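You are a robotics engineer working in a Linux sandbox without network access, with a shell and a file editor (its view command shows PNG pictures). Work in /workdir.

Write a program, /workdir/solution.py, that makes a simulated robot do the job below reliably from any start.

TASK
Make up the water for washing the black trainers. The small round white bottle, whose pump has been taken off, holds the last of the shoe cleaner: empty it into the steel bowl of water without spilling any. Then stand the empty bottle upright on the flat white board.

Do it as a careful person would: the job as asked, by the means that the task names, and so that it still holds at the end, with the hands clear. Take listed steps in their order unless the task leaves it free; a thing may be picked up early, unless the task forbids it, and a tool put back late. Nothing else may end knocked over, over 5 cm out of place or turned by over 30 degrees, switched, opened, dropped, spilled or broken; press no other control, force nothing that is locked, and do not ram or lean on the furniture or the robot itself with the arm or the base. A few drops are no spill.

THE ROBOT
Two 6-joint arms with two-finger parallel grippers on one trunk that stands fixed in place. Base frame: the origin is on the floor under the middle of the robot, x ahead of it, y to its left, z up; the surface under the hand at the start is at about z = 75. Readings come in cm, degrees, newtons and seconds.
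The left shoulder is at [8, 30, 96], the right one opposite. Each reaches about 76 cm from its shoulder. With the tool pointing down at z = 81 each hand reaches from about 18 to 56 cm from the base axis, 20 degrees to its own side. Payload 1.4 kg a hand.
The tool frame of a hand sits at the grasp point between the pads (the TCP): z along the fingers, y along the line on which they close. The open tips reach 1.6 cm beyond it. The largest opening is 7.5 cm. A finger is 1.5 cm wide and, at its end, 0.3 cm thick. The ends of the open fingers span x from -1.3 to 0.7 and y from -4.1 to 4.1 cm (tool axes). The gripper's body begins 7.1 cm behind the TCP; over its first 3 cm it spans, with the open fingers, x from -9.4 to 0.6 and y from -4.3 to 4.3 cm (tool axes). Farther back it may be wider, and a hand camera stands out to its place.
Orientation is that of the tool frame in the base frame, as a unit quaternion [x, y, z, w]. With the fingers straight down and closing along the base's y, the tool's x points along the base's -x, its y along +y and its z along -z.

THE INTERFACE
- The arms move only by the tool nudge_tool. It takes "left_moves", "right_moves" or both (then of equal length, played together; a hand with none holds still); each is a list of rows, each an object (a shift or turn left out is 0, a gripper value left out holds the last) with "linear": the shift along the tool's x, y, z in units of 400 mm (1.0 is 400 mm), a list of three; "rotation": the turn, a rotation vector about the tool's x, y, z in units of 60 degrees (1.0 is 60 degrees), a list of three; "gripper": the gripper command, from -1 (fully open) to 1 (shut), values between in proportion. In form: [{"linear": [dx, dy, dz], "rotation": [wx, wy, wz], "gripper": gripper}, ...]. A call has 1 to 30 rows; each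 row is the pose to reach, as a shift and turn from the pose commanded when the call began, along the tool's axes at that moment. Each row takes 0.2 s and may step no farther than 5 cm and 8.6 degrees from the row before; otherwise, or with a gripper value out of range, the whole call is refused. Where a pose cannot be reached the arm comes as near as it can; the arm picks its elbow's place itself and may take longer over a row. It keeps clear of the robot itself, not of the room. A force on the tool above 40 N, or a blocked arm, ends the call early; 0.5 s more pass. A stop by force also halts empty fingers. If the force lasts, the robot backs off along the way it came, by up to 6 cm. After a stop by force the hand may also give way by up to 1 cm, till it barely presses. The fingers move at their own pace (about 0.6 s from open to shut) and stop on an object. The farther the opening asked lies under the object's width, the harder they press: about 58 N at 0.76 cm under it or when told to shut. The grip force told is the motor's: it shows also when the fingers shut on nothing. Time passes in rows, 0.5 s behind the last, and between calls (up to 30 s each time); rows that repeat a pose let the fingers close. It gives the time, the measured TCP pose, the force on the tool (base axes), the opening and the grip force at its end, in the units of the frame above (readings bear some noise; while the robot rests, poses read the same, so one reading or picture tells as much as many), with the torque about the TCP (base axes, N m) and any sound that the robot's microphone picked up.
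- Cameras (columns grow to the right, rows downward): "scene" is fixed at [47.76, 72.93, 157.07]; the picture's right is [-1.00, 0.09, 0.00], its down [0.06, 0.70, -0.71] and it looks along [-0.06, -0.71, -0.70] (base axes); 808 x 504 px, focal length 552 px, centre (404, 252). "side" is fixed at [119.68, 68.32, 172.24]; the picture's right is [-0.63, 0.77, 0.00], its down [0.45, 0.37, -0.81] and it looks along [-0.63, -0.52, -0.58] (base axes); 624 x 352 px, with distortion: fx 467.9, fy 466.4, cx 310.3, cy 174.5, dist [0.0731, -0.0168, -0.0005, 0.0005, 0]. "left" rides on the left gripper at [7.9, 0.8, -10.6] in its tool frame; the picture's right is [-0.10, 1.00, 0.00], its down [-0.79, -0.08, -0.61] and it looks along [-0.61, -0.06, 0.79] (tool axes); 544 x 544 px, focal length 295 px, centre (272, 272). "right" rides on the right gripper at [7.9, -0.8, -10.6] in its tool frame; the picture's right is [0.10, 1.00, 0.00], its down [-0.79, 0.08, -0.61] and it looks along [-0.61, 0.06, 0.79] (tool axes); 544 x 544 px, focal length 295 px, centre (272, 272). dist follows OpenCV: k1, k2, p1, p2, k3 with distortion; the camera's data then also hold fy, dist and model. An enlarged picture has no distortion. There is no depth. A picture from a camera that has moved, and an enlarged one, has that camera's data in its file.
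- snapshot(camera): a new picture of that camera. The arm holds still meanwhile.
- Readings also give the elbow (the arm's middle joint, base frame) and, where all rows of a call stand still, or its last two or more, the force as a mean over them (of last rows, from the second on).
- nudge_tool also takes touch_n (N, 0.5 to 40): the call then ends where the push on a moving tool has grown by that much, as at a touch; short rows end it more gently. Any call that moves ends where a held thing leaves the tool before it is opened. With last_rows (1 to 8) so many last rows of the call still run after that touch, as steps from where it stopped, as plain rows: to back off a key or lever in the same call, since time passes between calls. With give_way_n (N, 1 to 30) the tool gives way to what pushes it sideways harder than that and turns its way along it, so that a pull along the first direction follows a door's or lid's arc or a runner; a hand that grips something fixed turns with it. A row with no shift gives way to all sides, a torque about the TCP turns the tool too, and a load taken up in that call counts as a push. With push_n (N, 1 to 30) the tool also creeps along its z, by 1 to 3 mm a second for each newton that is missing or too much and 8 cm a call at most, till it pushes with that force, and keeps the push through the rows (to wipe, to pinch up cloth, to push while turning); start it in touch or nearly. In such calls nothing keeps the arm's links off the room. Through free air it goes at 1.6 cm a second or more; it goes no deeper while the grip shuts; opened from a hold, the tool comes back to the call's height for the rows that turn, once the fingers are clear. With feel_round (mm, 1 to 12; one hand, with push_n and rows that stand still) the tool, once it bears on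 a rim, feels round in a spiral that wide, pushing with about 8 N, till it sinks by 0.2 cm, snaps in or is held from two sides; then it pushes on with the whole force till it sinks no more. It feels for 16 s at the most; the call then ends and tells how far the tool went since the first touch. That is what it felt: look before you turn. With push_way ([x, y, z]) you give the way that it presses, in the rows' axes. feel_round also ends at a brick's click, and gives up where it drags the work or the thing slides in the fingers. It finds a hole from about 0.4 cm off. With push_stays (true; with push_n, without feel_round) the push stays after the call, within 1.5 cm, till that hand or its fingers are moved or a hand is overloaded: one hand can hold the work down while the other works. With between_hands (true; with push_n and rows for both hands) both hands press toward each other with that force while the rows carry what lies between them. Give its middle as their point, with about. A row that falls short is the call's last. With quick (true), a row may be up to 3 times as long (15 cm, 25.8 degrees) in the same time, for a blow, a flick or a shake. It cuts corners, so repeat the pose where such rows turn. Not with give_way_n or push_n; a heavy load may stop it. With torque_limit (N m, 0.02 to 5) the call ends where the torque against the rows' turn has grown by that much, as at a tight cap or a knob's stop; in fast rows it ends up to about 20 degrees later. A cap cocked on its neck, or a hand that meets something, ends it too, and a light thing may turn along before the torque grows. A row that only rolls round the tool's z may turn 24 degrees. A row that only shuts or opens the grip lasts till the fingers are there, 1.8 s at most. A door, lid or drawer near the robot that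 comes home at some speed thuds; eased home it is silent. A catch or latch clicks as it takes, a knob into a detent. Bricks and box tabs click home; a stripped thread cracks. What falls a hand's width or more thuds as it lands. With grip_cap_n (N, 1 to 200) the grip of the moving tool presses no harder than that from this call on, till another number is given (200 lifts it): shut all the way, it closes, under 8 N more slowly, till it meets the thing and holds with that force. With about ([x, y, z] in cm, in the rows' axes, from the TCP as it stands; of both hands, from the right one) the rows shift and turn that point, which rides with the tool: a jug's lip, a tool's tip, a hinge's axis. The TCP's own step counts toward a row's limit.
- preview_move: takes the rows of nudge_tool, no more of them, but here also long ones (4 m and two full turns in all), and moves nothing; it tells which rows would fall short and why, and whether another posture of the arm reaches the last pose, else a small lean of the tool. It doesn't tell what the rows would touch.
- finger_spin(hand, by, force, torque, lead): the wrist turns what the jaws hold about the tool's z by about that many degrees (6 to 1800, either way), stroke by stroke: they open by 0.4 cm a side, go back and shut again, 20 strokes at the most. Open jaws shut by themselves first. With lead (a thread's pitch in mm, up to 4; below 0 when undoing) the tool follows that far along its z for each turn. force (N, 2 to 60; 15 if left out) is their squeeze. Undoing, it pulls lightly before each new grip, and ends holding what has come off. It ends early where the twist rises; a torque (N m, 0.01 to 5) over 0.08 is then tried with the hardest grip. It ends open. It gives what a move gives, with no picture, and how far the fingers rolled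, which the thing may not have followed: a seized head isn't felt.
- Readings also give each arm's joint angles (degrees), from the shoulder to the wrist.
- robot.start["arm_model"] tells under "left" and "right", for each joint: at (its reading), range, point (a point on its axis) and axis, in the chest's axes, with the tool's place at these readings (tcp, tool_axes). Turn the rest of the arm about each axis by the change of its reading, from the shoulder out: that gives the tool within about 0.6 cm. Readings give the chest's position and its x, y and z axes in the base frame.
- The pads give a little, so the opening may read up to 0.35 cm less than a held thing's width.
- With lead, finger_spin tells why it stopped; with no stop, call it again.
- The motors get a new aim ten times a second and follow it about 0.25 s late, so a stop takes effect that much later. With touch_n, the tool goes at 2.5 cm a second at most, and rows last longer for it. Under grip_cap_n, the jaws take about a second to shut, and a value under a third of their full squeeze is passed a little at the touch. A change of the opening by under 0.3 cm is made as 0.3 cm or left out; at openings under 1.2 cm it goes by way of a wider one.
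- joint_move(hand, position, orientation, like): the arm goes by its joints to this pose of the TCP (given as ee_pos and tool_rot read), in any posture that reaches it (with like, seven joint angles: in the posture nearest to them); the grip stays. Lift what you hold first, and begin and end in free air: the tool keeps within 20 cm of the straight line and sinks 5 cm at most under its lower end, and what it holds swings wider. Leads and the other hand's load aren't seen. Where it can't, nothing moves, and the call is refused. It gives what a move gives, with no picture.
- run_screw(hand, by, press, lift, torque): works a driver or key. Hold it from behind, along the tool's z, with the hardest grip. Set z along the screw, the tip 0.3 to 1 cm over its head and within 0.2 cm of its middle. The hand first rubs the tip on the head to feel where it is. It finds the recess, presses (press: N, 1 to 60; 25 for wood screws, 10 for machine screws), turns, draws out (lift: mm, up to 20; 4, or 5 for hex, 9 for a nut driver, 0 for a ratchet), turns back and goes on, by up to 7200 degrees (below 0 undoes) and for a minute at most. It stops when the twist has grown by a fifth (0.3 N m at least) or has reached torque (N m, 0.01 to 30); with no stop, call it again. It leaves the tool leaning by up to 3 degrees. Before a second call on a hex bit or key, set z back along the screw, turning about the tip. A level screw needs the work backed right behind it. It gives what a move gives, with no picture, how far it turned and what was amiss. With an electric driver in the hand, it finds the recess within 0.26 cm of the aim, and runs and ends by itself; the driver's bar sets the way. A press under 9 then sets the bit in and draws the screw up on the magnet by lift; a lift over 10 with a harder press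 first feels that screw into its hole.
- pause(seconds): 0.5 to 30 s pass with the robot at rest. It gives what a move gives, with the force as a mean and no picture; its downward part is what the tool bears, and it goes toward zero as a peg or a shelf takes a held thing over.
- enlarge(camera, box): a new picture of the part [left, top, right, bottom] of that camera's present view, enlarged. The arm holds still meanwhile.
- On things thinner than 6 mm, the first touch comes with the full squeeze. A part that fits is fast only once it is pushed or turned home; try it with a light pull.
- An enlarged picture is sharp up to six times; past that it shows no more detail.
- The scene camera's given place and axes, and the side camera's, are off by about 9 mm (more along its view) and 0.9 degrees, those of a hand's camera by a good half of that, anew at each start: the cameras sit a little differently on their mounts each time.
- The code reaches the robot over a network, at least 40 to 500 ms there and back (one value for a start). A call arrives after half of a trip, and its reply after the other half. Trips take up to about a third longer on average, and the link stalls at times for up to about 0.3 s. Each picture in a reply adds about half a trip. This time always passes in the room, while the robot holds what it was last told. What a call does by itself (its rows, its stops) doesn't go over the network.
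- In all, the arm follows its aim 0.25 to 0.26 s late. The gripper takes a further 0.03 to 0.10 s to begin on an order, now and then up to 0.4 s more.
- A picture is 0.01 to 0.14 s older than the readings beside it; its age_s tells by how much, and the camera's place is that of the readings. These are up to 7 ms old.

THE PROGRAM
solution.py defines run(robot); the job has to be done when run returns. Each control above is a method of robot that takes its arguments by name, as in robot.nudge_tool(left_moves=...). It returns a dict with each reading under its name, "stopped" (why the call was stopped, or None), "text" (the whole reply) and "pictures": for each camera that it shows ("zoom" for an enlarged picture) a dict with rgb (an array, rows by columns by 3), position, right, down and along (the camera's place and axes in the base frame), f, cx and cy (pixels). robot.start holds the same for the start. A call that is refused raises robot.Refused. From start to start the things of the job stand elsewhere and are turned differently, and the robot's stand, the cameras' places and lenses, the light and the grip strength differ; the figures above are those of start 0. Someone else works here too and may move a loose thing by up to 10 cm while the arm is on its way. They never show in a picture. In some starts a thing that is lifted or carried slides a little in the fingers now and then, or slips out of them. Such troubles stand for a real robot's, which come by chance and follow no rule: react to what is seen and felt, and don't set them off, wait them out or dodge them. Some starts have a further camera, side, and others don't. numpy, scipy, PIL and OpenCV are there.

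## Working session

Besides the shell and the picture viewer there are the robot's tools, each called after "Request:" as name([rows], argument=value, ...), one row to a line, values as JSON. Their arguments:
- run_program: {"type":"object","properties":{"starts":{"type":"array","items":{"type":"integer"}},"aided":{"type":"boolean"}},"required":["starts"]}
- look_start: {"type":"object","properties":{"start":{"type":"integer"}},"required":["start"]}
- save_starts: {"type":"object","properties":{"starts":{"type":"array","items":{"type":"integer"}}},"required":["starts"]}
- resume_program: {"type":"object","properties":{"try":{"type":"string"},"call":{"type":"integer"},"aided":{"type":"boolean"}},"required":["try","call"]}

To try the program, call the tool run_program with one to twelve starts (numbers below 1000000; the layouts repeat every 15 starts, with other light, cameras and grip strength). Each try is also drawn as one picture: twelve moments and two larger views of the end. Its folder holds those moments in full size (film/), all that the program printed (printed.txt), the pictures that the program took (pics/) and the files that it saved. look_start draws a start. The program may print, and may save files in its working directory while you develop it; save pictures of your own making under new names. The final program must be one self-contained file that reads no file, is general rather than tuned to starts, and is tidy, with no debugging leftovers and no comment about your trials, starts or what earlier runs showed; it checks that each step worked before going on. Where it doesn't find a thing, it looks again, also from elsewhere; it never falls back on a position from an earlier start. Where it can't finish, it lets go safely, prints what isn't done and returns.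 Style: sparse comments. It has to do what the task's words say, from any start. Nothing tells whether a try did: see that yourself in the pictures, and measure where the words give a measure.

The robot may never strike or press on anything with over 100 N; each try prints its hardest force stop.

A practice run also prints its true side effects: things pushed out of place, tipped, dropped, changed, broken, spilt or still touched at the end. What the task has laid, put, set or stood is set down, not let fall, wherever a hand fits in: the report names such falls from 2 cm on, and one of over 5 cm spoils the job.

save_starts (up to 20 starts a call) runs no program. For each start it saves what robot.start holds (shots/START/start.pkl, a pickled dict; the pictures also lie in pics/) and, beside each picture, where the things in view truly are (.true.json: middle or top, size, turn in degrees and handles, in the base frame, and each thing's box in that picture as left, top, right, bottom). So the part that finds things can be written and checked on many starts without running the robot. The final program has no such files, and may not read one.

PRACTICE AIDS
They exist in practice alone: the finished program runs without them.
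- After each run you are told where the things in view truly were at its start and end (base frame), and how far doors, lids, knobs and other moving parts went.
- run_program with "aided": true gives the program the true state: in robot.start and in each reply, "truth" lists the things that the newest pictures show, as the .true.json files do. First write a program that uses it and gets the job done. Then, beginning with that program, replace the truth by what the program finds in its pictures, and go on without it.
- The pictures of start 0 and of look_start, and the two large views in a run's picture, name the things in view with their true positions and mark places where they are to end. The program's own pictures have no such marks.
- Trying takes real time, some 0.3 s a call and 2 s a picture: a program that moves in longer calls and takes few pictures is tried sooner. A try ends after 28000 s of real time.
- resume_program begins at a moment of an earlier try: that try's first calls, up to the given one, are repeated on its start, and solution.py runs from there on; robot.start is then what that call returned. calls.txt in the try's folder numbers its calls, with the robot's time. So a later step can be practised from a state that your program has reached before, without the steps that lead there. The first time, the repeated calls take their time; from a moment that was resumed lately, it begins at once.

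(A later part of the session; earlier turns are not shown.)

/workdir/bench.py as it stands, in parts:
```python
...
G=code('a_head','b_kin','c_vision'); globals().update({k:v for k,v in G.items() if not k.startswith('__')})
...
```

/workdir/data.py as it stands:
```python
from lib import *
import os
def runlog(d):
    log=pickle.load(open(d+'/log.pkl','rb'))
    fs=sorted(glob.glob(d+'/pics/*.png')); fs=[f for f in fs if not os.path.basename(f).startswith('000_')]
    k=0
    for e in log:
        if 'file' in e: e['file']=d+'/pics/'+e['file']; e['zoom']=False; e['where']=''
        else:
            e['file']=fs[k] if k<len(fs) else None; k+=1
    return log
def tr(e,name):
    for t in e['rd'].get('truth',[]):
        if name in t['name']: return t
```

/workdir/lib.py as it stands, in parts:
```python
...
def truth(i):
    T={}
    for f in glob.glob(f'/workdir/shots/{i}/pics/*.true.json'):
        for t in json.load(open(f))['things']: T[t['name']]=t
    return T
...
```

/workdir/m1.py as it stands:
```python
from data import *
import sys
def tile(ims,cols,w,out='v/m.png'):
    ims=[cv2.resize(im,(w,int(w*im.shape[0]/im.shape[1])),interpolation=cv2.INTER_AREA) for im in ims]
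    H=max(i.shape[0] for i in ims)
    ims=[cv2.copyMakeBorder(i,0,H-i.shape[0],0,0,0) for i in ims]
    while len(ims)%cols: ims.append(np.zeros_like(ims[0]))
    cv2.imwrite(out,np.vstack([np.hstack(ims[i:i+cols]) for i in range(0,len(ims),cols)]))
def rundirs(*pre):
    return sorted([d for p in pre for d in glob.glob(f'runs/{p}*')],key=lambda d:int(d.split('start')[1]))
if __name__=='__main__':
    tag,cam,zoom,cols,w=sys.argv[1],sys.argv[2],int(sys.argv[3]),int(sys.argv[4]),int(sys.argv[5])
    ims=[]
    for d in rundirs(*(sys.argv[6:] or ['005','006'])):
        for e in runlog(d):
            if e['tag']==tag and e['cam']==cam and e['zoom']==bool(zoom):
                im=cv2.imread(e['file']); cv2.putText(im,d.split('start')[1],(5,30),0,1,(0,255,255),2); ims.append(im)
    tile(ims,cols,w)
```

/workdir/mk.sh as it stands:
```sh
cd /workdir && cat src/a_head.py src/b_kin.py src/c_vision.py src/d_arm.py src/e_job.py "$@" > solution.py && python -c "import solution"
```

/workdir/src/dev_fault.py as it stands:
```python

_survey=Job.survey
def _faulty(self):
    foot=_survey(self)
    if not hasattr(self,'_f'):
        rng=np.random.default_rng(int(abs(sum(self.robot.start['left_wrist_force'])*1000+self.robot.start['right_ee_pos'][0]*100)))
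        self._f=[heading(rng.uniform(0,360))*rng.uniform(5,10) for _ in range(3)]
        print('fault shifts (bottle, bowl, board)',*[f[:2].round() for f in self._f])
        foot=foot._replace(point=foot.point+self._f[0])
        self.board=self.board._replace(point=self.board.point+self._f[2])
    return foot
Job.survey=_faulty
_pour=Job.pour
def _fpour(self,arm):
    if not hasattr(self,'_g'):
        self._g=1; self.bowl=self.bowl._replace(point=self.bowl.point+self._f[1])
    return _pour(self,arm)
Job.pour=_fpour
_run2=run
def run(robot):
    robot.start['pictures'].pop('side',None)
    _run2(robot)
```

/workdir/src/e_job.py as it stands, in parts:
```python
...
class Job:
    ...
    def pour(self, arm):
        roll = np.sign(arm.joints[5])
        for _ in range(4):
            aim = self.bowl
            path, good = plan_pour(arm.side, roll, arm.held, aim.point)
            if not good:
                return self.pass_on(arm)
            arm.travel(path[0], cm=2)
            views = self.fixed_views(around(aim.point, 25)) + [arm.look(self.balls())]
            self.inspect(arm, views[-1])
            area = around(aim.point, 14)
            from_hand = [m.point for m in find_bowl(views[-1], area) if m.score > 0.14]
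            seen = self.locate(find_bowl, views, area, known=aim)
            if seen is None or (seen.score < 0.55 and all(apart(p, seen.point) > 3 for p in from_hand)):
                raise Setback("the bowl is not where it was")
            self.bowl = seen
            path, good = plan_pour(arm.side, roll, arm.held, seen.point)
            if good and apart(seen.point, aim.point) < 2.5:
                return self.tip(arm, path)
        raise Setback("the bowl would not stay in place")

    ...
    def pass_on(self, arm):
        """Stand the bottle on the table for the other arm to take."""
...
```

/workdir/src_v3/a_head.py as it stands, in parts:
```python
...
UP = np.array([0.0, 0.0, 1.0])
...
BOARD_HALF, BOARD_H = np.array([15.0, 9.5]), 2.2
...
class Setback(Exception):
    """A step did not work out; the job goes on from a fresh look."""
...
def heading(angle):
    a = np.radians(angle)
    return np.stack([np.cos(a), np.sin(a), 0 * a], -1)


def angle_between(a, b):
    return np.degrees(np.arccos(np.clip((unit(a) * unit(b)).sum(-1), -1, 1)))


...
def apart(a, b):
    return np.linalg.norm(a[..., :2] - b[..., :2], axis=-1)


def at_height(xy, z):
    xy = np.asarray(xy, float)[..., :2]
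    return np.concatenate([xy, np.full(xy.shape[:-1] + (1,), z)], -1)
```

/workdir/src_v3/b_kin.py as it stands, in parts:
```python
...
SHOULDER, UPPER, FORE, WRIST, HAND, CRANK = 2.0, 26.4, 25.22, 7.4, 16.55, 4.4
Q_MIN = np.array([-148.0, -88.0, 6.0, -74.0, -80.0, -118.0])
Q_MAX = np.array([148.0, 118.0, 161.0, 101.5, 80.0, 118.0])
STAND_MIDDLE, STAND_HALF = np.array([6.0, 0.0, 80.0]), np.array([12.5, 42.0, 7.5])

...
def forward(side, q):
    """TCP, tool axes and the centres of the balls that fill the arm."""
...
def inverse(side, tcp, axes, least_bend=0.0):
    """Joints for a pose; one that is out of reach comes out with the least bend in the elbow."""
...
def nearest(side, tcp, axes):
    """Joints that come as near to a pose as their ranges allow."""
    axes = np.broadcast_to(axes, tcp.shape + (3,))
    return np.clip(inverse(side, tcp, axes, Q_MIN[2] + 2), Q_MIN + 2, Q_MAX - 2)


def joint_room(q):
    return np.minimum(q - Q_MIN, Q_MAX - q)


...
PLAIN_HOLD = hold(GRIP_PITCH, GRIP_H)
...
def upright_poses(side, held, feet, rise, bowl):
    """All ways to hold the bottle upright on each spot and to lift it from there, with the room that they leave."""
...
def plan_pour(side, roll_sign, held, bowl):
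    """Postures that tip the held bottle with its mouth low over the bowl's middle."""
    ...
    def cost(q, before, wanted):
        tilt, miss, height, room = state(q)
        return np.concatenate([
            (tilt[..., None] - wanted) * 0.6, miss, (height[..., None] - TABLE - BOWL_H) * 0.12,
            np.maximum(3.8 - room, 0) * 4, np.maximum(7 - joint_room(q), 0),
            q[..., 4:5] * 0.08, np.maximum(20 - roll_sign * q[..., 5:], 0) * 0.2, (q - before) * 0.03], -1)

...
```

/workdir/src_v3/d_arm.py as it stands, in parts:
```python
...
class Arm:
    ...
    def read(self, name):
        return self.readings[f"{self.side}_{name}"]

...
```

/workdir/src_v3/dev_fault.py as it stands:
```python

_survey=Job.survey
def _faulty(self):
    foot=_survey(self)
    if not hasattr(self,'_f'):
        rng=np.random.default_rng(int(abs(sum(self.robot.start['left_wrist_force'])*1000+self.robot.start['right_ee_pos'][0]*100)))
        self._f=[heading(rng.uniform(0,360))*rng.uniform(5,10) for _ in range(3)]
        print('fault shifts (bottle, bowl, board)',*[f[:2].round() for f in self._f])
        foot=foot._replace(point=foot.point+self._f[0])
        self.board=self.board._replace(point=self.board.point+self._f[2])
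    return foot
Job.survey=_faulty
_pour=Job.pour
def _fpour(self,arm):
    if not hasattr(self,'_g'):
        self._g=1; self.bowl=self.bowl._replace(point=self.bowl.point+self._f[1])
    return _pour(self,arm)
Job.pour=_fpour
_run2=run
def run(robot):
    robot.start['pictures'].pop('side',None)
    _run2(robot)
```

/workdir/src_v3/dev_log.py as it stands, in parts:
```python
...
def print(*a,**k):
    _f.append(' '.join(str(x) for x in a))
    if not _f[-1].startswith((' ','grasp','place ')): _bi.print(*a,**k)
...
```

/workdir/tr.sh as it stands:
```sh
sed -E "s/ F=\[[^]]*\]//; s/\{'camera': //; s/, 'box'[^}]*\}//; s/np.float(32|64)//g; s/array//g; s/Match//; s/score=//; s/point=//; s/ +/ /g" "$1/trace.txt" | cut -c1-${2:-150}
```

```bash
cd /workdir && cat > lay2.py <<'E'
from bench import *
import sys
held=PLAIN_HOLD
for lim in (6.,20.):
  G['Q_MIN'][2]=lim; print('limit',lim)
  for i in range(15):
    T={k.split()[-1]:v for k,v in truth(i).items()}
    b=np.array(T['bottle']['centre']); w=np.array(T['bowl']['centre']); d=np.array(T['board']['centre']); yaw=T['board']['yaw'] if 'yaw' in T['board'] else T['board']['turn']
    s=f"{i:2} "
    for side in('right','left'):
        room=upright_poses(side,held,at_height(b,75)[None],10,w)[3].max()
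        local=np.mgrid[-11:11.1:1.375,-5.5:5.6:1.1].reshape(2,-1).T
        feet=at_height(d,77.2)+local@heading(np.array([yaw,yaw+90.]))
        r=upright_poses(side,held,feet,8,w)[3].max(1); m=np.linalg.norm(local/BOARD_HALF,axis=1)
        p,g=plan_pour(side,1,held,w); t,a,_=forward(side,p); lip=t+a@(held[0]+1.5*held[1])
        s+=f"| {side[0]} grasp {room:5.1f} pour {int(g)} miss {apart(lip[3:],w).max():.1f} e {p[:,2].min():.0f} spread {m[r>1].min() if (r>1).any() else 9:.2f} "
    print(s)
  for x in (74,76,78,80,82):
    w=np.array([x,-4.4,84.6]); p,g=plan_pour('right',1,held,w); t,a,_=forward('right',p); lip=t+a@(held[0]+1.5*held[1]); print(x,g,apart(lip,w),angle_between(a@held[1],UP)[-1].round())
E
python lay2.py
```

```text
limit 6.0
 0 | r grasp   3.0 pour 1 miss 0.0 e 40 spread 0.43 | l grasp   2.0 pour 1 miss 0.1 e 33 spread 0.00 
 1 | r grasp   3.0 pour 1 miss 0.1 e 31 spread 0.00 | l grasp  -1.5 pour 1 miss 0.1 e 13 spread 0.00 
 2 | r grasp   3.0 pour 1 miss 0.1 e 31 spread 0.00 | l grasp  -1.5 pour 1 miss 0.1 e 13 spread 0.00 
 3 | r grasp   3.0 pour 1 miss 0.1 e 31 spread 0.00 | l grasp  -0.9 pour 1 miss 0.1 e 13 spread 0.00 
 4 | r grasp   3.0 pour 1 miss 0.0 e 36 spread 0.00 | l grasp   3.0 pour 1 miss 0.0 e 38 spread 0.00 
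 5 | r grasp   3.0 pour 1 miss 0.1 e 31 spread 0.00 | l grasp  -1.5 pour 1 miss 0.1 e 13 spread 0.00 
 6 | r grasp   3.0 pour 1 miss 0.0 e 35 spread 0.00 | l grasp  -1.5 pour 1 miss 0.6 e 13 spread 0.00 
 7 | r grasp   3.0 pour 1 miss 0.1 e 31 spread 0.00 | l grasp  -1.5 pour 1 miss 0.1 e 13 spread 0.00 
 8 | r grasp   3.0 pour 1 miss 0.1 e 13 spread 0.00 | l grasp  -1.5 pour 1 miss 2.0 e 13 spread 0.00 
 9 | r grasp   3.0 pour 1 miss 0.1 e 24 spread 0.73 | l grasp  -1.5 pour 1 miss 0.1 e 28 spread 0.00 
10 | r grasp   3.0 pour 1 miss 0.1 e 31 spread 0.00 | l grasp  -1.5 pour 1 miss 0.1 e 13 spread 0.00 
11 | r grasp   3.0 pour 1 miss 0.1 e 14 spread 0.18 | l grasp  -1.5 pour 1 miss 4.3 e 13 spread 0.00 
12 | r grasp   3.0 pour 1 miss 0.1 e 31 spread 0.43 | l grasp   2.5 pour 1 miss 0.1 e 13 spread 0.00 
13 | r grasp   3.0 pour 1 miss 0.1 e 31 spread 0.00 | l grasp  -1.5 pour 1 miss 0.1 e 13 spread 0.00 
14 | r grasp   3.0 pour 1 miss 0.1 e 24 spread 0.68 | l grasp   3.0 pour 1 miss 0.1 e 28 spread 0.00 
74 True [1.35 0.31 0.25 0.11 0.08 0.08 0.07 0.05 0.1  0.1  0.08 0.04] 143.0
76 True [2.89 1.53 0.86 0.81 0.78 0.77 0.78 0.77 0.74 0.71 0.68 0.66] 143.0
78 True [4.45 3.18 2.25 2.11 2.08 2.09 2.13 2.17 2.21 2.26 2.34 2.42] 143.0
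80 True [6.05 4.85 3.96 3.77 3.72 3.75 3.81 3.88 3.95 4.05 4.16 4.27] 143.0
82 False [7.67 6.53 5.74 5.56 5.52 5.54 5.59 5.68 5.79 5.9  6.02 6.15] 143.0
limit 20.0
 0 | r grasp   3.0 pour 1 miss 0.0 e 40 spread 0.50 | l grasp   0.7 pour 1 miss 0.1 e 33 spread 0.00 
 1 | r grasp   3.0 pour 1 miss 0.1 e 31 spread 0.00 | l grasp  -5.0 pour 1 miss 0.1 e 27 spread 0.00 
 2 | r grasp   3.0 pour 1 miss 0.1 e 31 spread 0.00 | l grasp  -5.0 pour 1 miss 0.1 e 27 spread 0.00 
 3 | r grasp   3.0 pour 1 miss 0.1 e 31 spread 0.00 | l grasp  -1.0 pour 1 miss 0.1 e 27 spread 0.00 
 4 | r grasp   3.0 pour 1 miss 0.0 e 36 spread 0.00 | l grasp   3.0 pour 1 miss 0.0 e 38 spread 0.00 
 5 | r grasp   3.0 pour 1 miss 0.1 e 31 spread 0.00 | l grasp  -5.0 pour 1 miss 0.1 e 27 spread 0.00 
 6 | r grasp   3.0 pour 1 miss 0.0 e 35 spread 0.00 | l grasp  -5.0 pour 1 miss 1.2 e 27 spread 0.00 
 7 | r grasp   3.0 pour 1 miss 0.1 e 31 spread 0.00 | l grasp  -3.2 pour 1 miss 0.1 e 27 spread 0.00 
 8 | r grasp   3.0 pour 1 miss 0.4 e 27 spread 0.00 | l grasp  -5.0 pour 1 miss 3.0 e 26 spread 0.00 
 9 | r grasp   3.0 pour 1 miss 0.1 e 27 spread 0.81 | l grasp  -5.0 pour 1 miss 0.1 e 28 spread 0.00 
10 | r grasp   3.0 pour 1 miss 0.1 e 31 spread 0.00 | l grasp  -5.0 pour 1 miss 0.1 e 27 spread 0.00 
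11 | r grasp   3.0 pour 1 miss 0.0 e 27 spread 0.22 | l grasp  -5.0 pour 0 miss 5.3 e 26 spread 0.00 
12 | r grasp   3.0 pour 1 miss 0.1 e 31 spread 0.51 | l grasp   1.5 pour 1 miss 0.1 e 27 spread 0.00 
13 | r grasp   3.0 pour 1 miss 0.1 e 31 spread 0.00 | l grasp  -5.0 pour 1 miss 0.1 e 27 spread 0.00 
14 | r grasp   3.0 pour 1 miss 0.1 e 27 spread 0.77 | l grasp   3.0 pour 1 miss 0.1 e 28 spread 0.00 
74 True [2.24 0.88 0.51 0.47 0.4  0.38 0.38 0.33 0.28 0.23 0.17 0.13] 143.0
76 True [3.78 2.47 1.58 1.49 1.47 1.47 1.5  1.52 1.53 1.56 1.6  1.65] 143.0
78 True [5.34 4.12 3.21 3.03 2.98 3.   3.06 3.12 3.18 3.26 3.36 3.46] 143.0
80 False [6.94 5.76 4.95 4.76 4.71 4.74 4.79 4.87 4.97 5.07 5.19 5.31] 143.0
82 False [8.56 7.49 6.74 6.57 6.53 6.54 6.6  6.69 6.81 6.92 7.05 7.18] 143.0
```

```bash
cd /workdir && python - <<'E'
p='src/b_kin.py'
s=open(p).read()
s=s.replace('''Q_MIN = np.array([-148.0, -88.0, 6.0, -74.0, -80.0, -118.0])
Q_MAX = np.array([148.0, 118.0, 161.0, 101.5, 80.0, 118.0])
''','''Q_MIN = np.array([-148.0, -88.0, 14.0, -74.0, -80.0, -118.0])
Q_MAX = np.array([148.0, 118.0, 161.0, 101.5, 80.0, 118.0])
EASY_BEND = 27.0  # with a straighter elbow the hand can be far from where it is read
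''')
s=s.replace("inverse(side, tcp, axes, Q_MIN[2] + 2)","inverse(side, tcp, axes, EASY_BEND)")
s=s.replace("np.maximum(3.8 - room, 0) * 4, np.maximum(7 - joint_room(q), 0),\n","np.maximum(3.8 - room, 0) * 4, np.maximum(7 - joint_room(q), 0), np.maximum(EASY_BEND - q[..., 2:3], 0),\n")
open(p,'w').write(s)
p='src/e_job.py'
s=open(p).read()
s=s.replace('''            if not good:
                return self.pass_on(arm)
''','''            if not good:
                if not plan_pour(arm.other.side, roll, PLAIN_HOLD, aim.point)[1]:
                    raise Setback("the bowl is out of reach")
                return self.pass_on(arm)
''')
open(p,'w').write(s)
E
sed -i 's/for lim in (6.,20.)/for lim in (14.,)/' lay2.py && python lay2.py; awk 'length>120' src/[a-e]_*.py
```

```text
limit 14.0
 0 | r grasp   3.0 pour 1 miss 0.0 e 40 spread 0.43 | l grasp   1.4 pour 1 miss 0.1 e 33 spread 0.00 
 1 | r grasp   3.0 pour 1 miss 0.1 e 31 spread 0.00 | l grasp  -3.5 pour 1 miss 0.1 e 27 spread 0.00 
 2 | r grasp   3.0 pour 1 miss 0.1 e 31 spread 0.00 | l grasp  -3.5 pour 1 miss 0.1 e 27 spread 0.00 
 3 | r grasp   3.0 pour 1 miss 0.1 e 31 spread 0.00 | l grasp  -0.9 pour 1 miss 0.1 e 27 spread 0.00 
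 4 | r grasp   3.0 pour 1 miss 0.0 e 36 spread 0.00 | l grasp   3.0 pour 1 miss 0.0 e 38 spread 0.00 
 5 | r grasp   3.0 pour 1 miss 0.1 e 31 spread 0.00 | l grasp  -3.5 pour 1 miss 0.1 e 27 spread 0.00 
 6 | r grasp   3.0 pour 1 miss 0.0 e 35 spread 0.00 | l grasp  -3.5 pour 1 miss 1.2 e 27 spread 0.00 
 7 | r grasp   3.0 pour 1 miss 0.1 e 31 spread 0.00 | l grasp  -2.6 pour 1 miss 0.1 e 27 spread 0.00 
 8 | r grasp   3.0 pour 1 miss 0.4 e 27 spread 0.00 | l grasp  -3.5 pour 1 miss 3.0 e 26 spread 0.00 
 9 | r grasp   3.0 pour 1 miss 0.1 e 27 spread 0.79 | l grasp  -3.5 pour 1 miss 0.1 e 28 spread 0.00 
10 | r grasp   3.0 pour 1 miss 0.1 e 31 spread 0.00 | l grasp  -3.5 pour 1 miss 0.1 e 27 spread 0.00 
11 | r grasp   3.0 pour 1 miss 0.0 e 27 spread 0.18 | l grasp  -3.5 pour 0 miss 5.3 e 26 spread 0.00 
12 | r grasp   3.0 pour 1 miss 0.1 e 31 spread 0.46 | l grasp   2.5 pour 1 miss 0.1 e 27 spread 0.00 
13 | r grasp   3.0 pour 1 miss 0.1 e 31 spread 0.00 | l grasp  -3.5 pour 1 miss 0.1 e 27 spread 0.00 
14 | r grasp   3.0 pour 1 miss 0.1 e 27 spread 0.72 | l grasp   3.0 pour 1 miss 0.1 e 28 spread 0.00 
74 True [2.24 0.88 0.51 0.47 0.4  0.38 0.38 0.33 0.28 0.23 0.17 0.13] 143.0
76 True [3.78 2.47 1.58 1.49 1.47 1.47 1.5  1.52 1.53 1.56 1.6  1.65] 143.0
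78 True [5.34 4.12 3.21 3.03 2.98 3.   3.06 3.12 3.18 3.26 3.36 3.46] 143.0
80 False [6.94 5.76 4.95 4.76 4.71 4.74 4.79 4.87 4.97 5.07 5.19 5.31] 143.0
82 False [8.56 7.49 6.74 6.57 6.53 6.54 6.6  6.69 6.81 6.92 7.05 7.18] 143.0
```

```bash
cd /workdir && sh mk.sh src/dev_log.py src/dev_fault.py && echo built
```

```text
built
```

Request:
run_program(starts=[3013,3015,3023], aided=true)

```text
start 3013: the program ran to its end; ended at 132 s after 57 calls; force stops 0; side effects: none; picture: runs/017_start3013/film.png
truly, at the start (base frame, cm): foam cleaner bottle middle [47.7, -28.2, 81.2], turned -157.0 degrees; steel bowl middle [68.7, -4.4, 79.8], turned 90.0 degrees; white shelf board middle [38.1, 9.7, 76.1], turned -78.0 degrees; pump collar middle [48.1, -38.0, 78.4], turned 142.0 degrees; foam cleaner pump middle [56.2, -36.8, 76.3], slid to -0.0 (shut 0.0, open 1.3); stiff nylon shoe brush middle [67.5, -30.8, 76.8], turned 99.0 degrees; horsehair shoe brush middle [67.1, -37.6, 77.2], turned 99.0 degrees; narrow detail brush middle [68.2, -22.7, 75.5], turned 107.0 degrees; red sole brush middle [67.6, 10.9, 77.0], turned 78.0 degrees; laptop lid middle [72.8, 36.8, 86.6], turned to 111.0 degrees (shut 0.0, open 111.0); tongue of the black left trainer middle [69.8, -48.1, 83.8], turned to -0.0 degrees (shut 0.0, open 50.0); black left trainer middle [69.6, -47.9, 81.1], turned 98.0 degrees; long-handled scouring brush middle [83.2, 13.8, 76.7], turned 83.0 degrees
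truly, at the end (base frame, cm): foam cleaner bottle middle [37.9, 13.8, 83.4], turned -79.0 degrees; steel bowl middle [68.7, -4.4, 79.8], turned 90.0 degrees; white shelf board middle [38.1, 9.7, 76.1], turned -78.0 degrees
truly, parts that move: foam cleaner pump slides from 0 (shut) to 13 (open) mm: -0 at the start, -0 to -0 on the way, -0 at the end; laptop lid turns from 0 (shut) to 111 (open) degrees: 111 at the start, 111 to 111 on the way, 111 at the end; tongue of the black left trainer turns from 0 (shut) to 50 (open) degrees: -0 at the start, -0 to -0 on the way, -0 at the end; tongue of the black right trainer turns from 0 (shut) to 50 (open) degrees: -0 at the start, -0 to -0 on the way, -0 at the end; laptop ctrl key slides from 0 (shut) to 2 (open) mm: -0 at the start, -0 to -0 on the way, -0 at the end; laptop shift key slides from 0 (shut) to 2 (open) mm: -0 at the start, -0 to -0 on the way, -0 at the end; laptop fn key slides from 0 (shut) to 2 (open) mm: -0 at the start, -0 to -0 on the way, -0 at the end; laptop z key slides from 0 (shut) to 2 (open) mm: -0 at the start, -0 to -0 on the way, -0 at the end
fault shifts (bottle, bowl, board) [ -2. -10.] [ 9. -2.] [6. 1.]
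Done: the cleaner is in the bowl and the bottle stands on the board.

start 3015: the program ran to its end; ended at 197 s after 94 calls; force stops 0; side effects: none; picture: runs/017_start3015/film.png
truly, at the start (base frame, cm): foam cleaner bottle middle [31.7, -21.3, 81.2], turned 50.0 degrees; steel bowl middle [63.7, -4.4, 79.8], turned 90.0 degrees; white shelf board middle [34.9, 25.9, 76.1], turned -171.0 degrees; pump collar middle [43.1, -38.0, 78.4], turned 142.0 degrees; foam cleaner pump middle [51.2, -36.8, 76.3], slid to -0.0 (shut 0.0, open 1.3); stiff nylon shoe brush middle [62.5, -30.8, 76.8], turned 99.0 degrees; horsehair shoe brush middle [62.1, -37.6, 77.2], turned 99.0 degrees; narrow detail brush middle [63.2, -22.7, 75.5], turned 107.0 degrees; laptop lid middle [67.8, 36.8, 86.6], turned to 111.0 degrees (shut 0.0, open 111.0); red sole brush middle [62.6, 10.9, 77.0], turned 78.0 degrees; tongue of the black left trainer middle [64.8, -48.1, 83.8], turned to -0.0 degrees (shut 0.0, open 50.0); black left trainer middle [64.6, -47.9, 81.1], turned 98.0 degrees; laptop esc key middle [71.9, 22.0, 76.5], slid to -0.0 (shut 0.0, open 0.2); laptop f one key middle [72.4, 23.8, 76.5], slid to -0.0 (shut 0.0, open 0.2); laptop grave key middle [73.4, 21.5, 76.5], slid to -0.0 (shut 0.0, open 0.2); laptop one key middle [73.9, 23.4, 76.5], slid to -0.0 (shut 0.0, open 0.2)
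truly, at the end (base frame, cm): foam cleaner bottle middle [35.4, 28.6, 83.4], turned -108.0 degrees; steel bowl middle [63.7, -4.4, 79.8], turned 90.0 degrees; white shelf board middle [34.9, 25.9, 76.1], turned -171.0 degrees
truly, parts that move: foam cleaner pump slides from 0 (shut) to 13 (open) mm: -0 at the start, -0 to -0 on the way, -0 at the end; laptop lid turns from 0 (shut) to 111 (open) degrees: 111 at the start, 111 to 111 on the way, 111 at the end; tongue of the black left trainer turns from 0 (shut) to 50 (open) degrees: -0 at the start, -0 to -0 on the way, -0 at the end; laptop esc key slides from 0 (shut) to 2 (open) mm: -0 at the start, -0 to -0 on the way, -0 at the end; laptop f one key slides from 0 (shut) to 2 (open) mm: -0 at the start, -0 to -0 on the way, -0 at the end; laptop grave key slides from 0 (shut) to 2 (open) mm: -0 at the start, -0 to -0 on the way, -0 at the end; laptop one key slides from 0 (shut) to 2 (open) mm: -0 at the start, -0 to -0 on the way, -0 at the end; laptop two key slides from 0 (shut) to 2 (open) mm: -0 at the start, -0 to -0 on the way, -0 at the end
fault shifts (bottle, bowl, board) [8. 3.] [6. 4.] [-7. -1.]
Done: the cleaner is in the bowl and the bottle stands on the board.

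start 3023: the program ran to its end; ended at 121 s after 55 calls; force stops 0; side effects: none; picture: runs/017_start3023/film.png
truly, at the start (base frame, cm): foam cleaner bottle middle [49.4, -21.4, 81.2], turned 84.0 degrees; steel bowl middle [73.7, -4.4, 79.8], turned 90.0 degrees; white shelf board middle [48.2, 7.1, 76.1], turned 91.0 degrees; pump collar middle [53.1, -38.0, 78.4], turned 142.0 degrees; foam cleaner pump middle [61.2, -36.8, 76.3], slid to -0.0 (shut 0.0, open 1.3); stiff nylon shoe brush middle [72.5, -30.8, 76.8], turned 99.0 degrees; horsehair shoe brush middle [72.1, -37.6, 77.2], turned 99.0 degrees; narrow detail brush middle [73.2, -22.7, 75.5], turned 107.0 degrees; red sole brush middle [72.6, 10.9, 77.0], turned 78.0 degrees; laptop lid middle [77.8, 36.8, 86.6], turned to 111.0 degrees (shut 0.0, open 111.0); tongue of the black left trainer middle [74.8, -48.1, 83.8], turned to -0.0 degrees (shut 0.0, open 50.0); black left trainer middle [74.6, -47.9, 81.1], turned 98.0 degrees
truly, at the end (base frame, cm): foam cleaner bottle middle [47.5, 7.5, 83.4], turned 133.0 degrees; steel bowl middle [73.7, -4.4, 79.8], turned 90.0 degrees; white shelf board middle [48.2, 7.1, 76.1], turned 91.0 degrees
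truly, parts that move: foam cleaner pump slides from 0 (shut) to 13 (open) mm: -0 at the start, -0 to -0 on the way, -0 at the end; laptop lid turns from 0 (shut) to 111 (open) degrees: 111 at the start, 111 to 111 on the way, 111 at the end; tongue of the black left trainer turns from 0 (shut) to 50 (open) degrees: -0 at the start, -0 to -0 on the way, -0 at the end; tongue of the black right trainer turns from 0 (shut) to 50 (open) degrees: -0 at the start, -0 to -0 on the way, -0 at the end; laptop grave key slides from 0 (shut) to 2 (open) mm: -0 at the start, -0 to -0 on the way, -0 at the end; laptop tab key slides from 0 (shut) to 2 (open) mm: -0 at the start, -0 to -0 on the way, -0 at the end; laptop ctrl key slides from 0 (shut) to 2 (open) mm: -0 at the start, -0 to -0 on the way, -0 at the end; laptop caps key slides from 0 (shut) to 2 (open) mm: -0 at the start, -0 to -0 on the way, -0 at the end
fault shifts (bottle, bowl, board) [ 8. -4.] [ 5. -7.] [-8. -5.]
Done: the cleaner is in the bowl and the bottle stands on the board.
```

```bash
cd /workdir && for d in runs/017_*; do echo $d; grep -E '^  #.*pour' $d/trace.txt | sed -E "s/ F=\[[^]]*\]//; s/\{'camera': //; s/, 'box'[^}]*\}//; s/_fpour>//; s/ w=.* B=/ B=/; s/start //; s/\['stops.*//" | cut -c1-110 | head -14; done; sh tr.sh runs/017_start3013 150 | tail -32
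```

```text
runs/017_start3013
  #25 t=53.0 r pour>travel n=21 p=[63.02, -14.97, 118.29] B=[62.5, -13.8, 119.7] tilt 66 
  #26 t=57.8 r pour>travel n=20 p=[75.06, -1.42, 94.2] B=[73.0, -0.7, 95.5] tilt 62 
  #27 pic 'scene' pour>fixed_views B=[73.0, -0.7, 95.5] tilt 62
  #28 pic 'right'} pour B=[73.0, -0.7, 95.5] tilt 62
  #29 t=61.6 r pour>travel n=5 p=[70.68, 0.51, 93.33] B=[68.7, 1.3, 92.2] tilt 57 
  #30 pic 'scene' pour>fixed_views B=[69.3, 1.6, 94.0] tilt 58
  #31 pic 'right'} pour B=[69.7, 1.9, 94.8] tilt 59
  #32 t=69.3 r pour>tip n=25 p=[71.62, 0.86, 95.29] B=[71.0, 2.4, 97.5] tilt 98 
  #33 t=75.2 r pour>tip n=25 p=[70.72, -1.61, 102.52] B=[68.9, -1.2, 106.2] tilt 141 
  #34 t=80.1 r pour>tip>wait n=0 p=[70.72, -1.64, 102.53] B=[68.9, -1.3, 106.2] tilt 141 
  #35 t=86.0 r pour>tip n=24 p=[69.76, 0.05, 97.6] B=[69.5, 0.8, 98.8] tilt 62 
runs/017_start3015
  #27 t=53.1 r pour>travel n=19 p=[52.59, -6.22, 106.74] B=[52.3, -4.4, 107.0] tilt 51 
  #28 t=57.5 r pour>travel n=18 p=[70.78, 5.83, 95.46] B=[69.6, 7.3, 96.3] tilt 58 
  #29 pic 'scene' pour>fixed_views B=[69.6, 7.3, 96.3] tilt 58
  #30 pic 'right'} pour B=[69.6, 7.3, 96.3] tilt 58
  #31 t=60.9 r pour>travel n=6 p=[65.33, 1.22, 91.94] B=[64.7, 3.0, 92.4] tilt 55 
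  #32 pic 'scene' pour>fixed_views B=[64.7, 3.0, 92.5] tilt 55
  #33 pic 'right'} pour B=[64.7, 3.0, 92.5] tilt 55
  #34 t=68.2 r pour>tip n=26 p=[66.8, -0.54, 94.5] B=[66.6, 1.1, 96.0] tilt 95 
  #35 t=74.2 r pour>tip n=26 p=[65.44, -3.13, 103.28] B=[63.6, -2.6, 106.4] tilt 148 
  #36 t=78.9 r pour>tip>wait n=0 p=[65.42, -3.1, 103.23] B=[63.6, -2.6, 106.4] tilt 148 
  #37 t=84.5 r pour>tip n=24 p=[64.07, -1.01, 96.84] B=[63.9, 0.7, 97.3] tilt 59 
runs/017_start3023
  #25 t=49.5 r pour>travel n=17 p=[63.3, -14.15, 114.49] B=[63.6, -13.3, 113.6] tilt 56 
  #26 t=53.6 r pour>travel n=17 p=[77.38, -8.25, 94.36] B=[77.6, -7.3, 93.4] tilt 59 
  #27 pic 'scene' pour>fixed_views B=[77.6, -7.3, 93.4] tilt 59
  #28 pic 'right'} pour B=[77.6, -7.3, 93.4] tilt 59
  #29 t=57.3 r pour>travel n=7 p=[74.25, -1.57, 93.98] B=[74.5, -0.9, 92.8] tilt 58 
  #30 pic 'scene' pour>fixed_views B=[74.5, -0.9, 92.8] tilt 58
  #31 pic 'right'} pour B=[74.5, -0.9, 92.8] tilt 58
  #32 t=64.0 r pour>tip n=22 p=[76.05, 1.23, 95.87] B=[76.4, 2.2, 95.7] tilt 102 
  #33 t=68.9 r pour>tip n=21 p=[76.14, -1.23, 100.49] B=[76.4, -0.4, 101.1] tilt 142 
  #34 t=73.6 r pour>tip>wait n=0 p=[76.16, -1.34, 100.49] B=[76.4, -0.5, 101.1] tilt 142 
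  #35 t=78.7 r pour>tip n=22 p=[73.65, -0.79, 98.7] B=[73.9, -0.1, 97.6] tilt 61 
 #34 t=80.1 r _fpour>pour>tip>wait n=0 p=[70.72, -1.64, 102.53] w=3.5 g=9.9 B=[68.9, -1.3, 106.2] tilt 141 
 #35 t=86.0 r _fpour>pour>tip n=24 p=[69.76, 0.05, 97.6] w=3.5 g=10.0 B=[69.5, 0.8, 98.8] tilt 62 
 #36 t=90.5 r stand_on_board>travel n=18 p=[43.65, 10.17, 95.21] w=3.5 g=9.9 B=[43.3, 11.1, 93.8] tilt 14 
 #37 pic 'right'} start stand_on_board B=[43.3, 11.1, 93.8] tilt 14
 look_into 0.72 [ 2.51 0.02 -3.48] [ 0.33 0. -0.94] [0.07 0.17] along 4.11
 #38 pic 'scene' start stand_on_board>fixed_views B=[43.3, 11.1, 93.8] tilt 14
 agree 0.78 [39.51 10.81 77.2 ] 102.0 [(0.2, 3.0), (0.58, 2.4), (0.06, 5.3)]
 #39 t=96.1 r stand_on_board>travel n=4 p=[38.34, 10.91, 92.0] w=3.5 g=9.6 B=[37.6, 12.3, 90.1] tilt 5 
 #40 pic 'right'} start stand_on_board B=[37.6, 12.3, 90.1] tilt 5
 look_into 0.73 [ 2.5 0.02 -3.47] [ 0.35 0. -0.94] [0.07 0.16] along 4.13
 #41 pic 'scene' start stand_on_board>fixed_views B=[37.6, 12.3, 90.1] tilt 5
 agree 0.97 [38.94 8.19 77.2 ] 102.0 [(0.2, 3.0), (0.4, 2.4), (0.37, 2.0)]
 #42 t=102.0 r stand_on_board>set_down>line n=7 p=[38.27, 11.26, 87.8] w=3.5 g=9.8 B=[37.6, 12.8, 85.4] tilt 7 
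 #43 t=103.4 r stand_on_board>set_down>touch_down n=2 p=[38.31, 11.31, 87.51] w=3.5 g=9.9 B=[37.6, 12.9, 85.1] tilt 8 
 #44 t=104.6 r stand_on_board>set_down>touch_down n=2 p=[38.35, 11.34, 87.2] w=3.5 g=9.7 B=[37.7, 13.0, 84.8] tilt 8 
 #45 t=106.0 r stand_on_board>set_down>touch_down n=2 p=[38.35, 11.44, 86.94] w=3.5 g=9.8 B=[37.7, 13.0, 84.6] tilt 8 
 #46 t=107.2 r stand_on_board>set_down>touch_down n=2 p=[38.39, 11.51, 86.78] w=3.5 g=9.6 B=[37.7, 13.1, 84.4] tilt 8 
 #47 t=108.5 r stand_on_board>set_down>touch_down n=2 p=[38.37, 11.5, 86.34] w=3.5 g=9.5 B=[37.7, 13.1, 84.0] tilt 8 
 #48 t=109.8 r stand_on_board>set_down>touch_down n=2 p=[38.36, 11.48, 85.9] w=3.5 g=9.6 B=[37.7, 13.1, 83.5] tilt 8 
 #49 t=111.1 r stand_on_board>set_down>touch_down n=2 p=[38.49, 11.67, 85.87] w=3.5 g=9.3 B=[37.8, 13.3, 83.5] tilt 9 
 #50 t=112.3 r stand_on_board>set_down>touch_down n=2 p=[38.62, 11.78, 85.78] w=3.5 g=9.4 B=[38.0, 13.4, 83.5] tilt 9 
 #51 t=113.7 r stand_on_board>set_down>touch_down n=2 p=[38.78, 11.81, 85.75] w=3.5 g=9.7 B=[38.2, 13.5, 83.5] tilt 9 
 #52 t=115.2 r stand_on_board>set_down>release n=2 p=[38.74, 11.66, 85.3] w=7.5 g=0.1 B=[38.2, 14.3, 83.4] tilt 2 
 #53 t=118.8 r stand_on_board>set_down>withdraw>line n=13 p=[35.81, 11.66, 93.9] w=7.5 g=0.0 B=[37.9, 13.8, 83.4] tilt 0 
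 #54 t=120.2 r _faulty>survey>park>rise n=3 p=[35.67, 11.23, 96.7] w=7.5 g=0.0 B=[37.9, 13.8, 83.4] tilt 0 
 #55 t=125.9 r _faulty>survey>park>travel n=24 p=[42.06, -32.62, 105.46] w=7.5 g=0.1 B=[37.9, 13.8, 83.4] tilt 0 
 #56 t=131.6 r _faulty>survey>park>travel n=24 p=[17.58, -46.9, 105.21] w=7.5 g=0.0 B=[37.9, 13.8, 83.4] tilt 0 
 #57 pic 'scene' start _faulty>survey>map_table>fixed_views B=[37.9, 13.8, 83.4] tilt 0
 agree 0.89 [68.55 -3.2 84.6 ] 0.0 [(0.89, 1.9)]
 agree 0.92 [38.48 10.23 77.2 ] 102.0 [(0.2, 3.0), (0.72, 2.4)]
 agree 0.89 [38.4 14.44 77.2 ] 0.0 [(0.89, 2.4)]
Done: the cleaner is in the bowl and the bottle stands on the board.
```

```bash
cd /workdir && sh mk.sh && rm -rf src_v3 && cp -r src src_v3 && cp solution.py solution_final_v3.py && wc -l solution.py && awk 'length>120' solution.py; (python -m pyflakes solution.py 2>&1 || true) | head; grep -nE "open\(|pickle|truth|imwrite|print\(|import " solution.py; grep -n '#' solution.py; python - <<'E'
import ast,re
s=open('/workdir/solution.py').read(); t=ast.parse(s)
names=set()
for n in ast.walk(t):
    if isinstance(n,(ast.FunctionDef,ast.ClassDef)): names.add(n.name)
    if isinstance(n,ast.Name) and isinstance(n.ctx,ast.Store): names.add(n.id)
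    if isinstance(n,ast.Attribute) and isinstance(n.ctx,ast.Store): names.add(n.attr)
print([n for n in names if len(re.findall(r'\b'+n+r'\b',s))<2])
E
```

```text
1041 solution.py
python3.13: No module named pyflakes
5:import copy
6:import itertools
7:from collections import namedtuple
9:import cv2
10:import numpy as np
11:from scipy.optimize import least_squares
12:from scipy.spatial.transform import Rotation, Slerp
1019:            print(f"Setback: {trouble}")
1030:            print("Done: the cleaner is in the bowl and the bottle stands on the board.")
1040:        print("Not done: emptying the bottle into the bowl.")
1041:    print("Not done: standing the empty bottle on the board.")
56:# ---------------------------------------------------------------- kinematics
57:# Joints: swing, shoulder, elbow, wrist pitch, wrist yaw, roll; all zero with the arm straight up.
63:EASY_BEND = 27.0  # with a straighter elbow the hand can be far from where it is read
66:# Balls (x, y, z, radius) that fill the hand and its camera, in the tool frame.
207:# ---------------------------------------------------------------- vision
302:# Each finder gives its best matches in a view; a score above zero speaks for the match.
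440:# Points on the outline of an open fingertip as its own camera sees it, each with the way out of the finger.
515:# ---------------------------------------------------------------- motion
678:# ---------------------------------------------------------------- the job
695:    # Looking
733:        # Bring the views into line, so that the next thing is found in its true place beside this one.
793:    # Choosing
848:    # Handling
976:    # The whole
['run']
```

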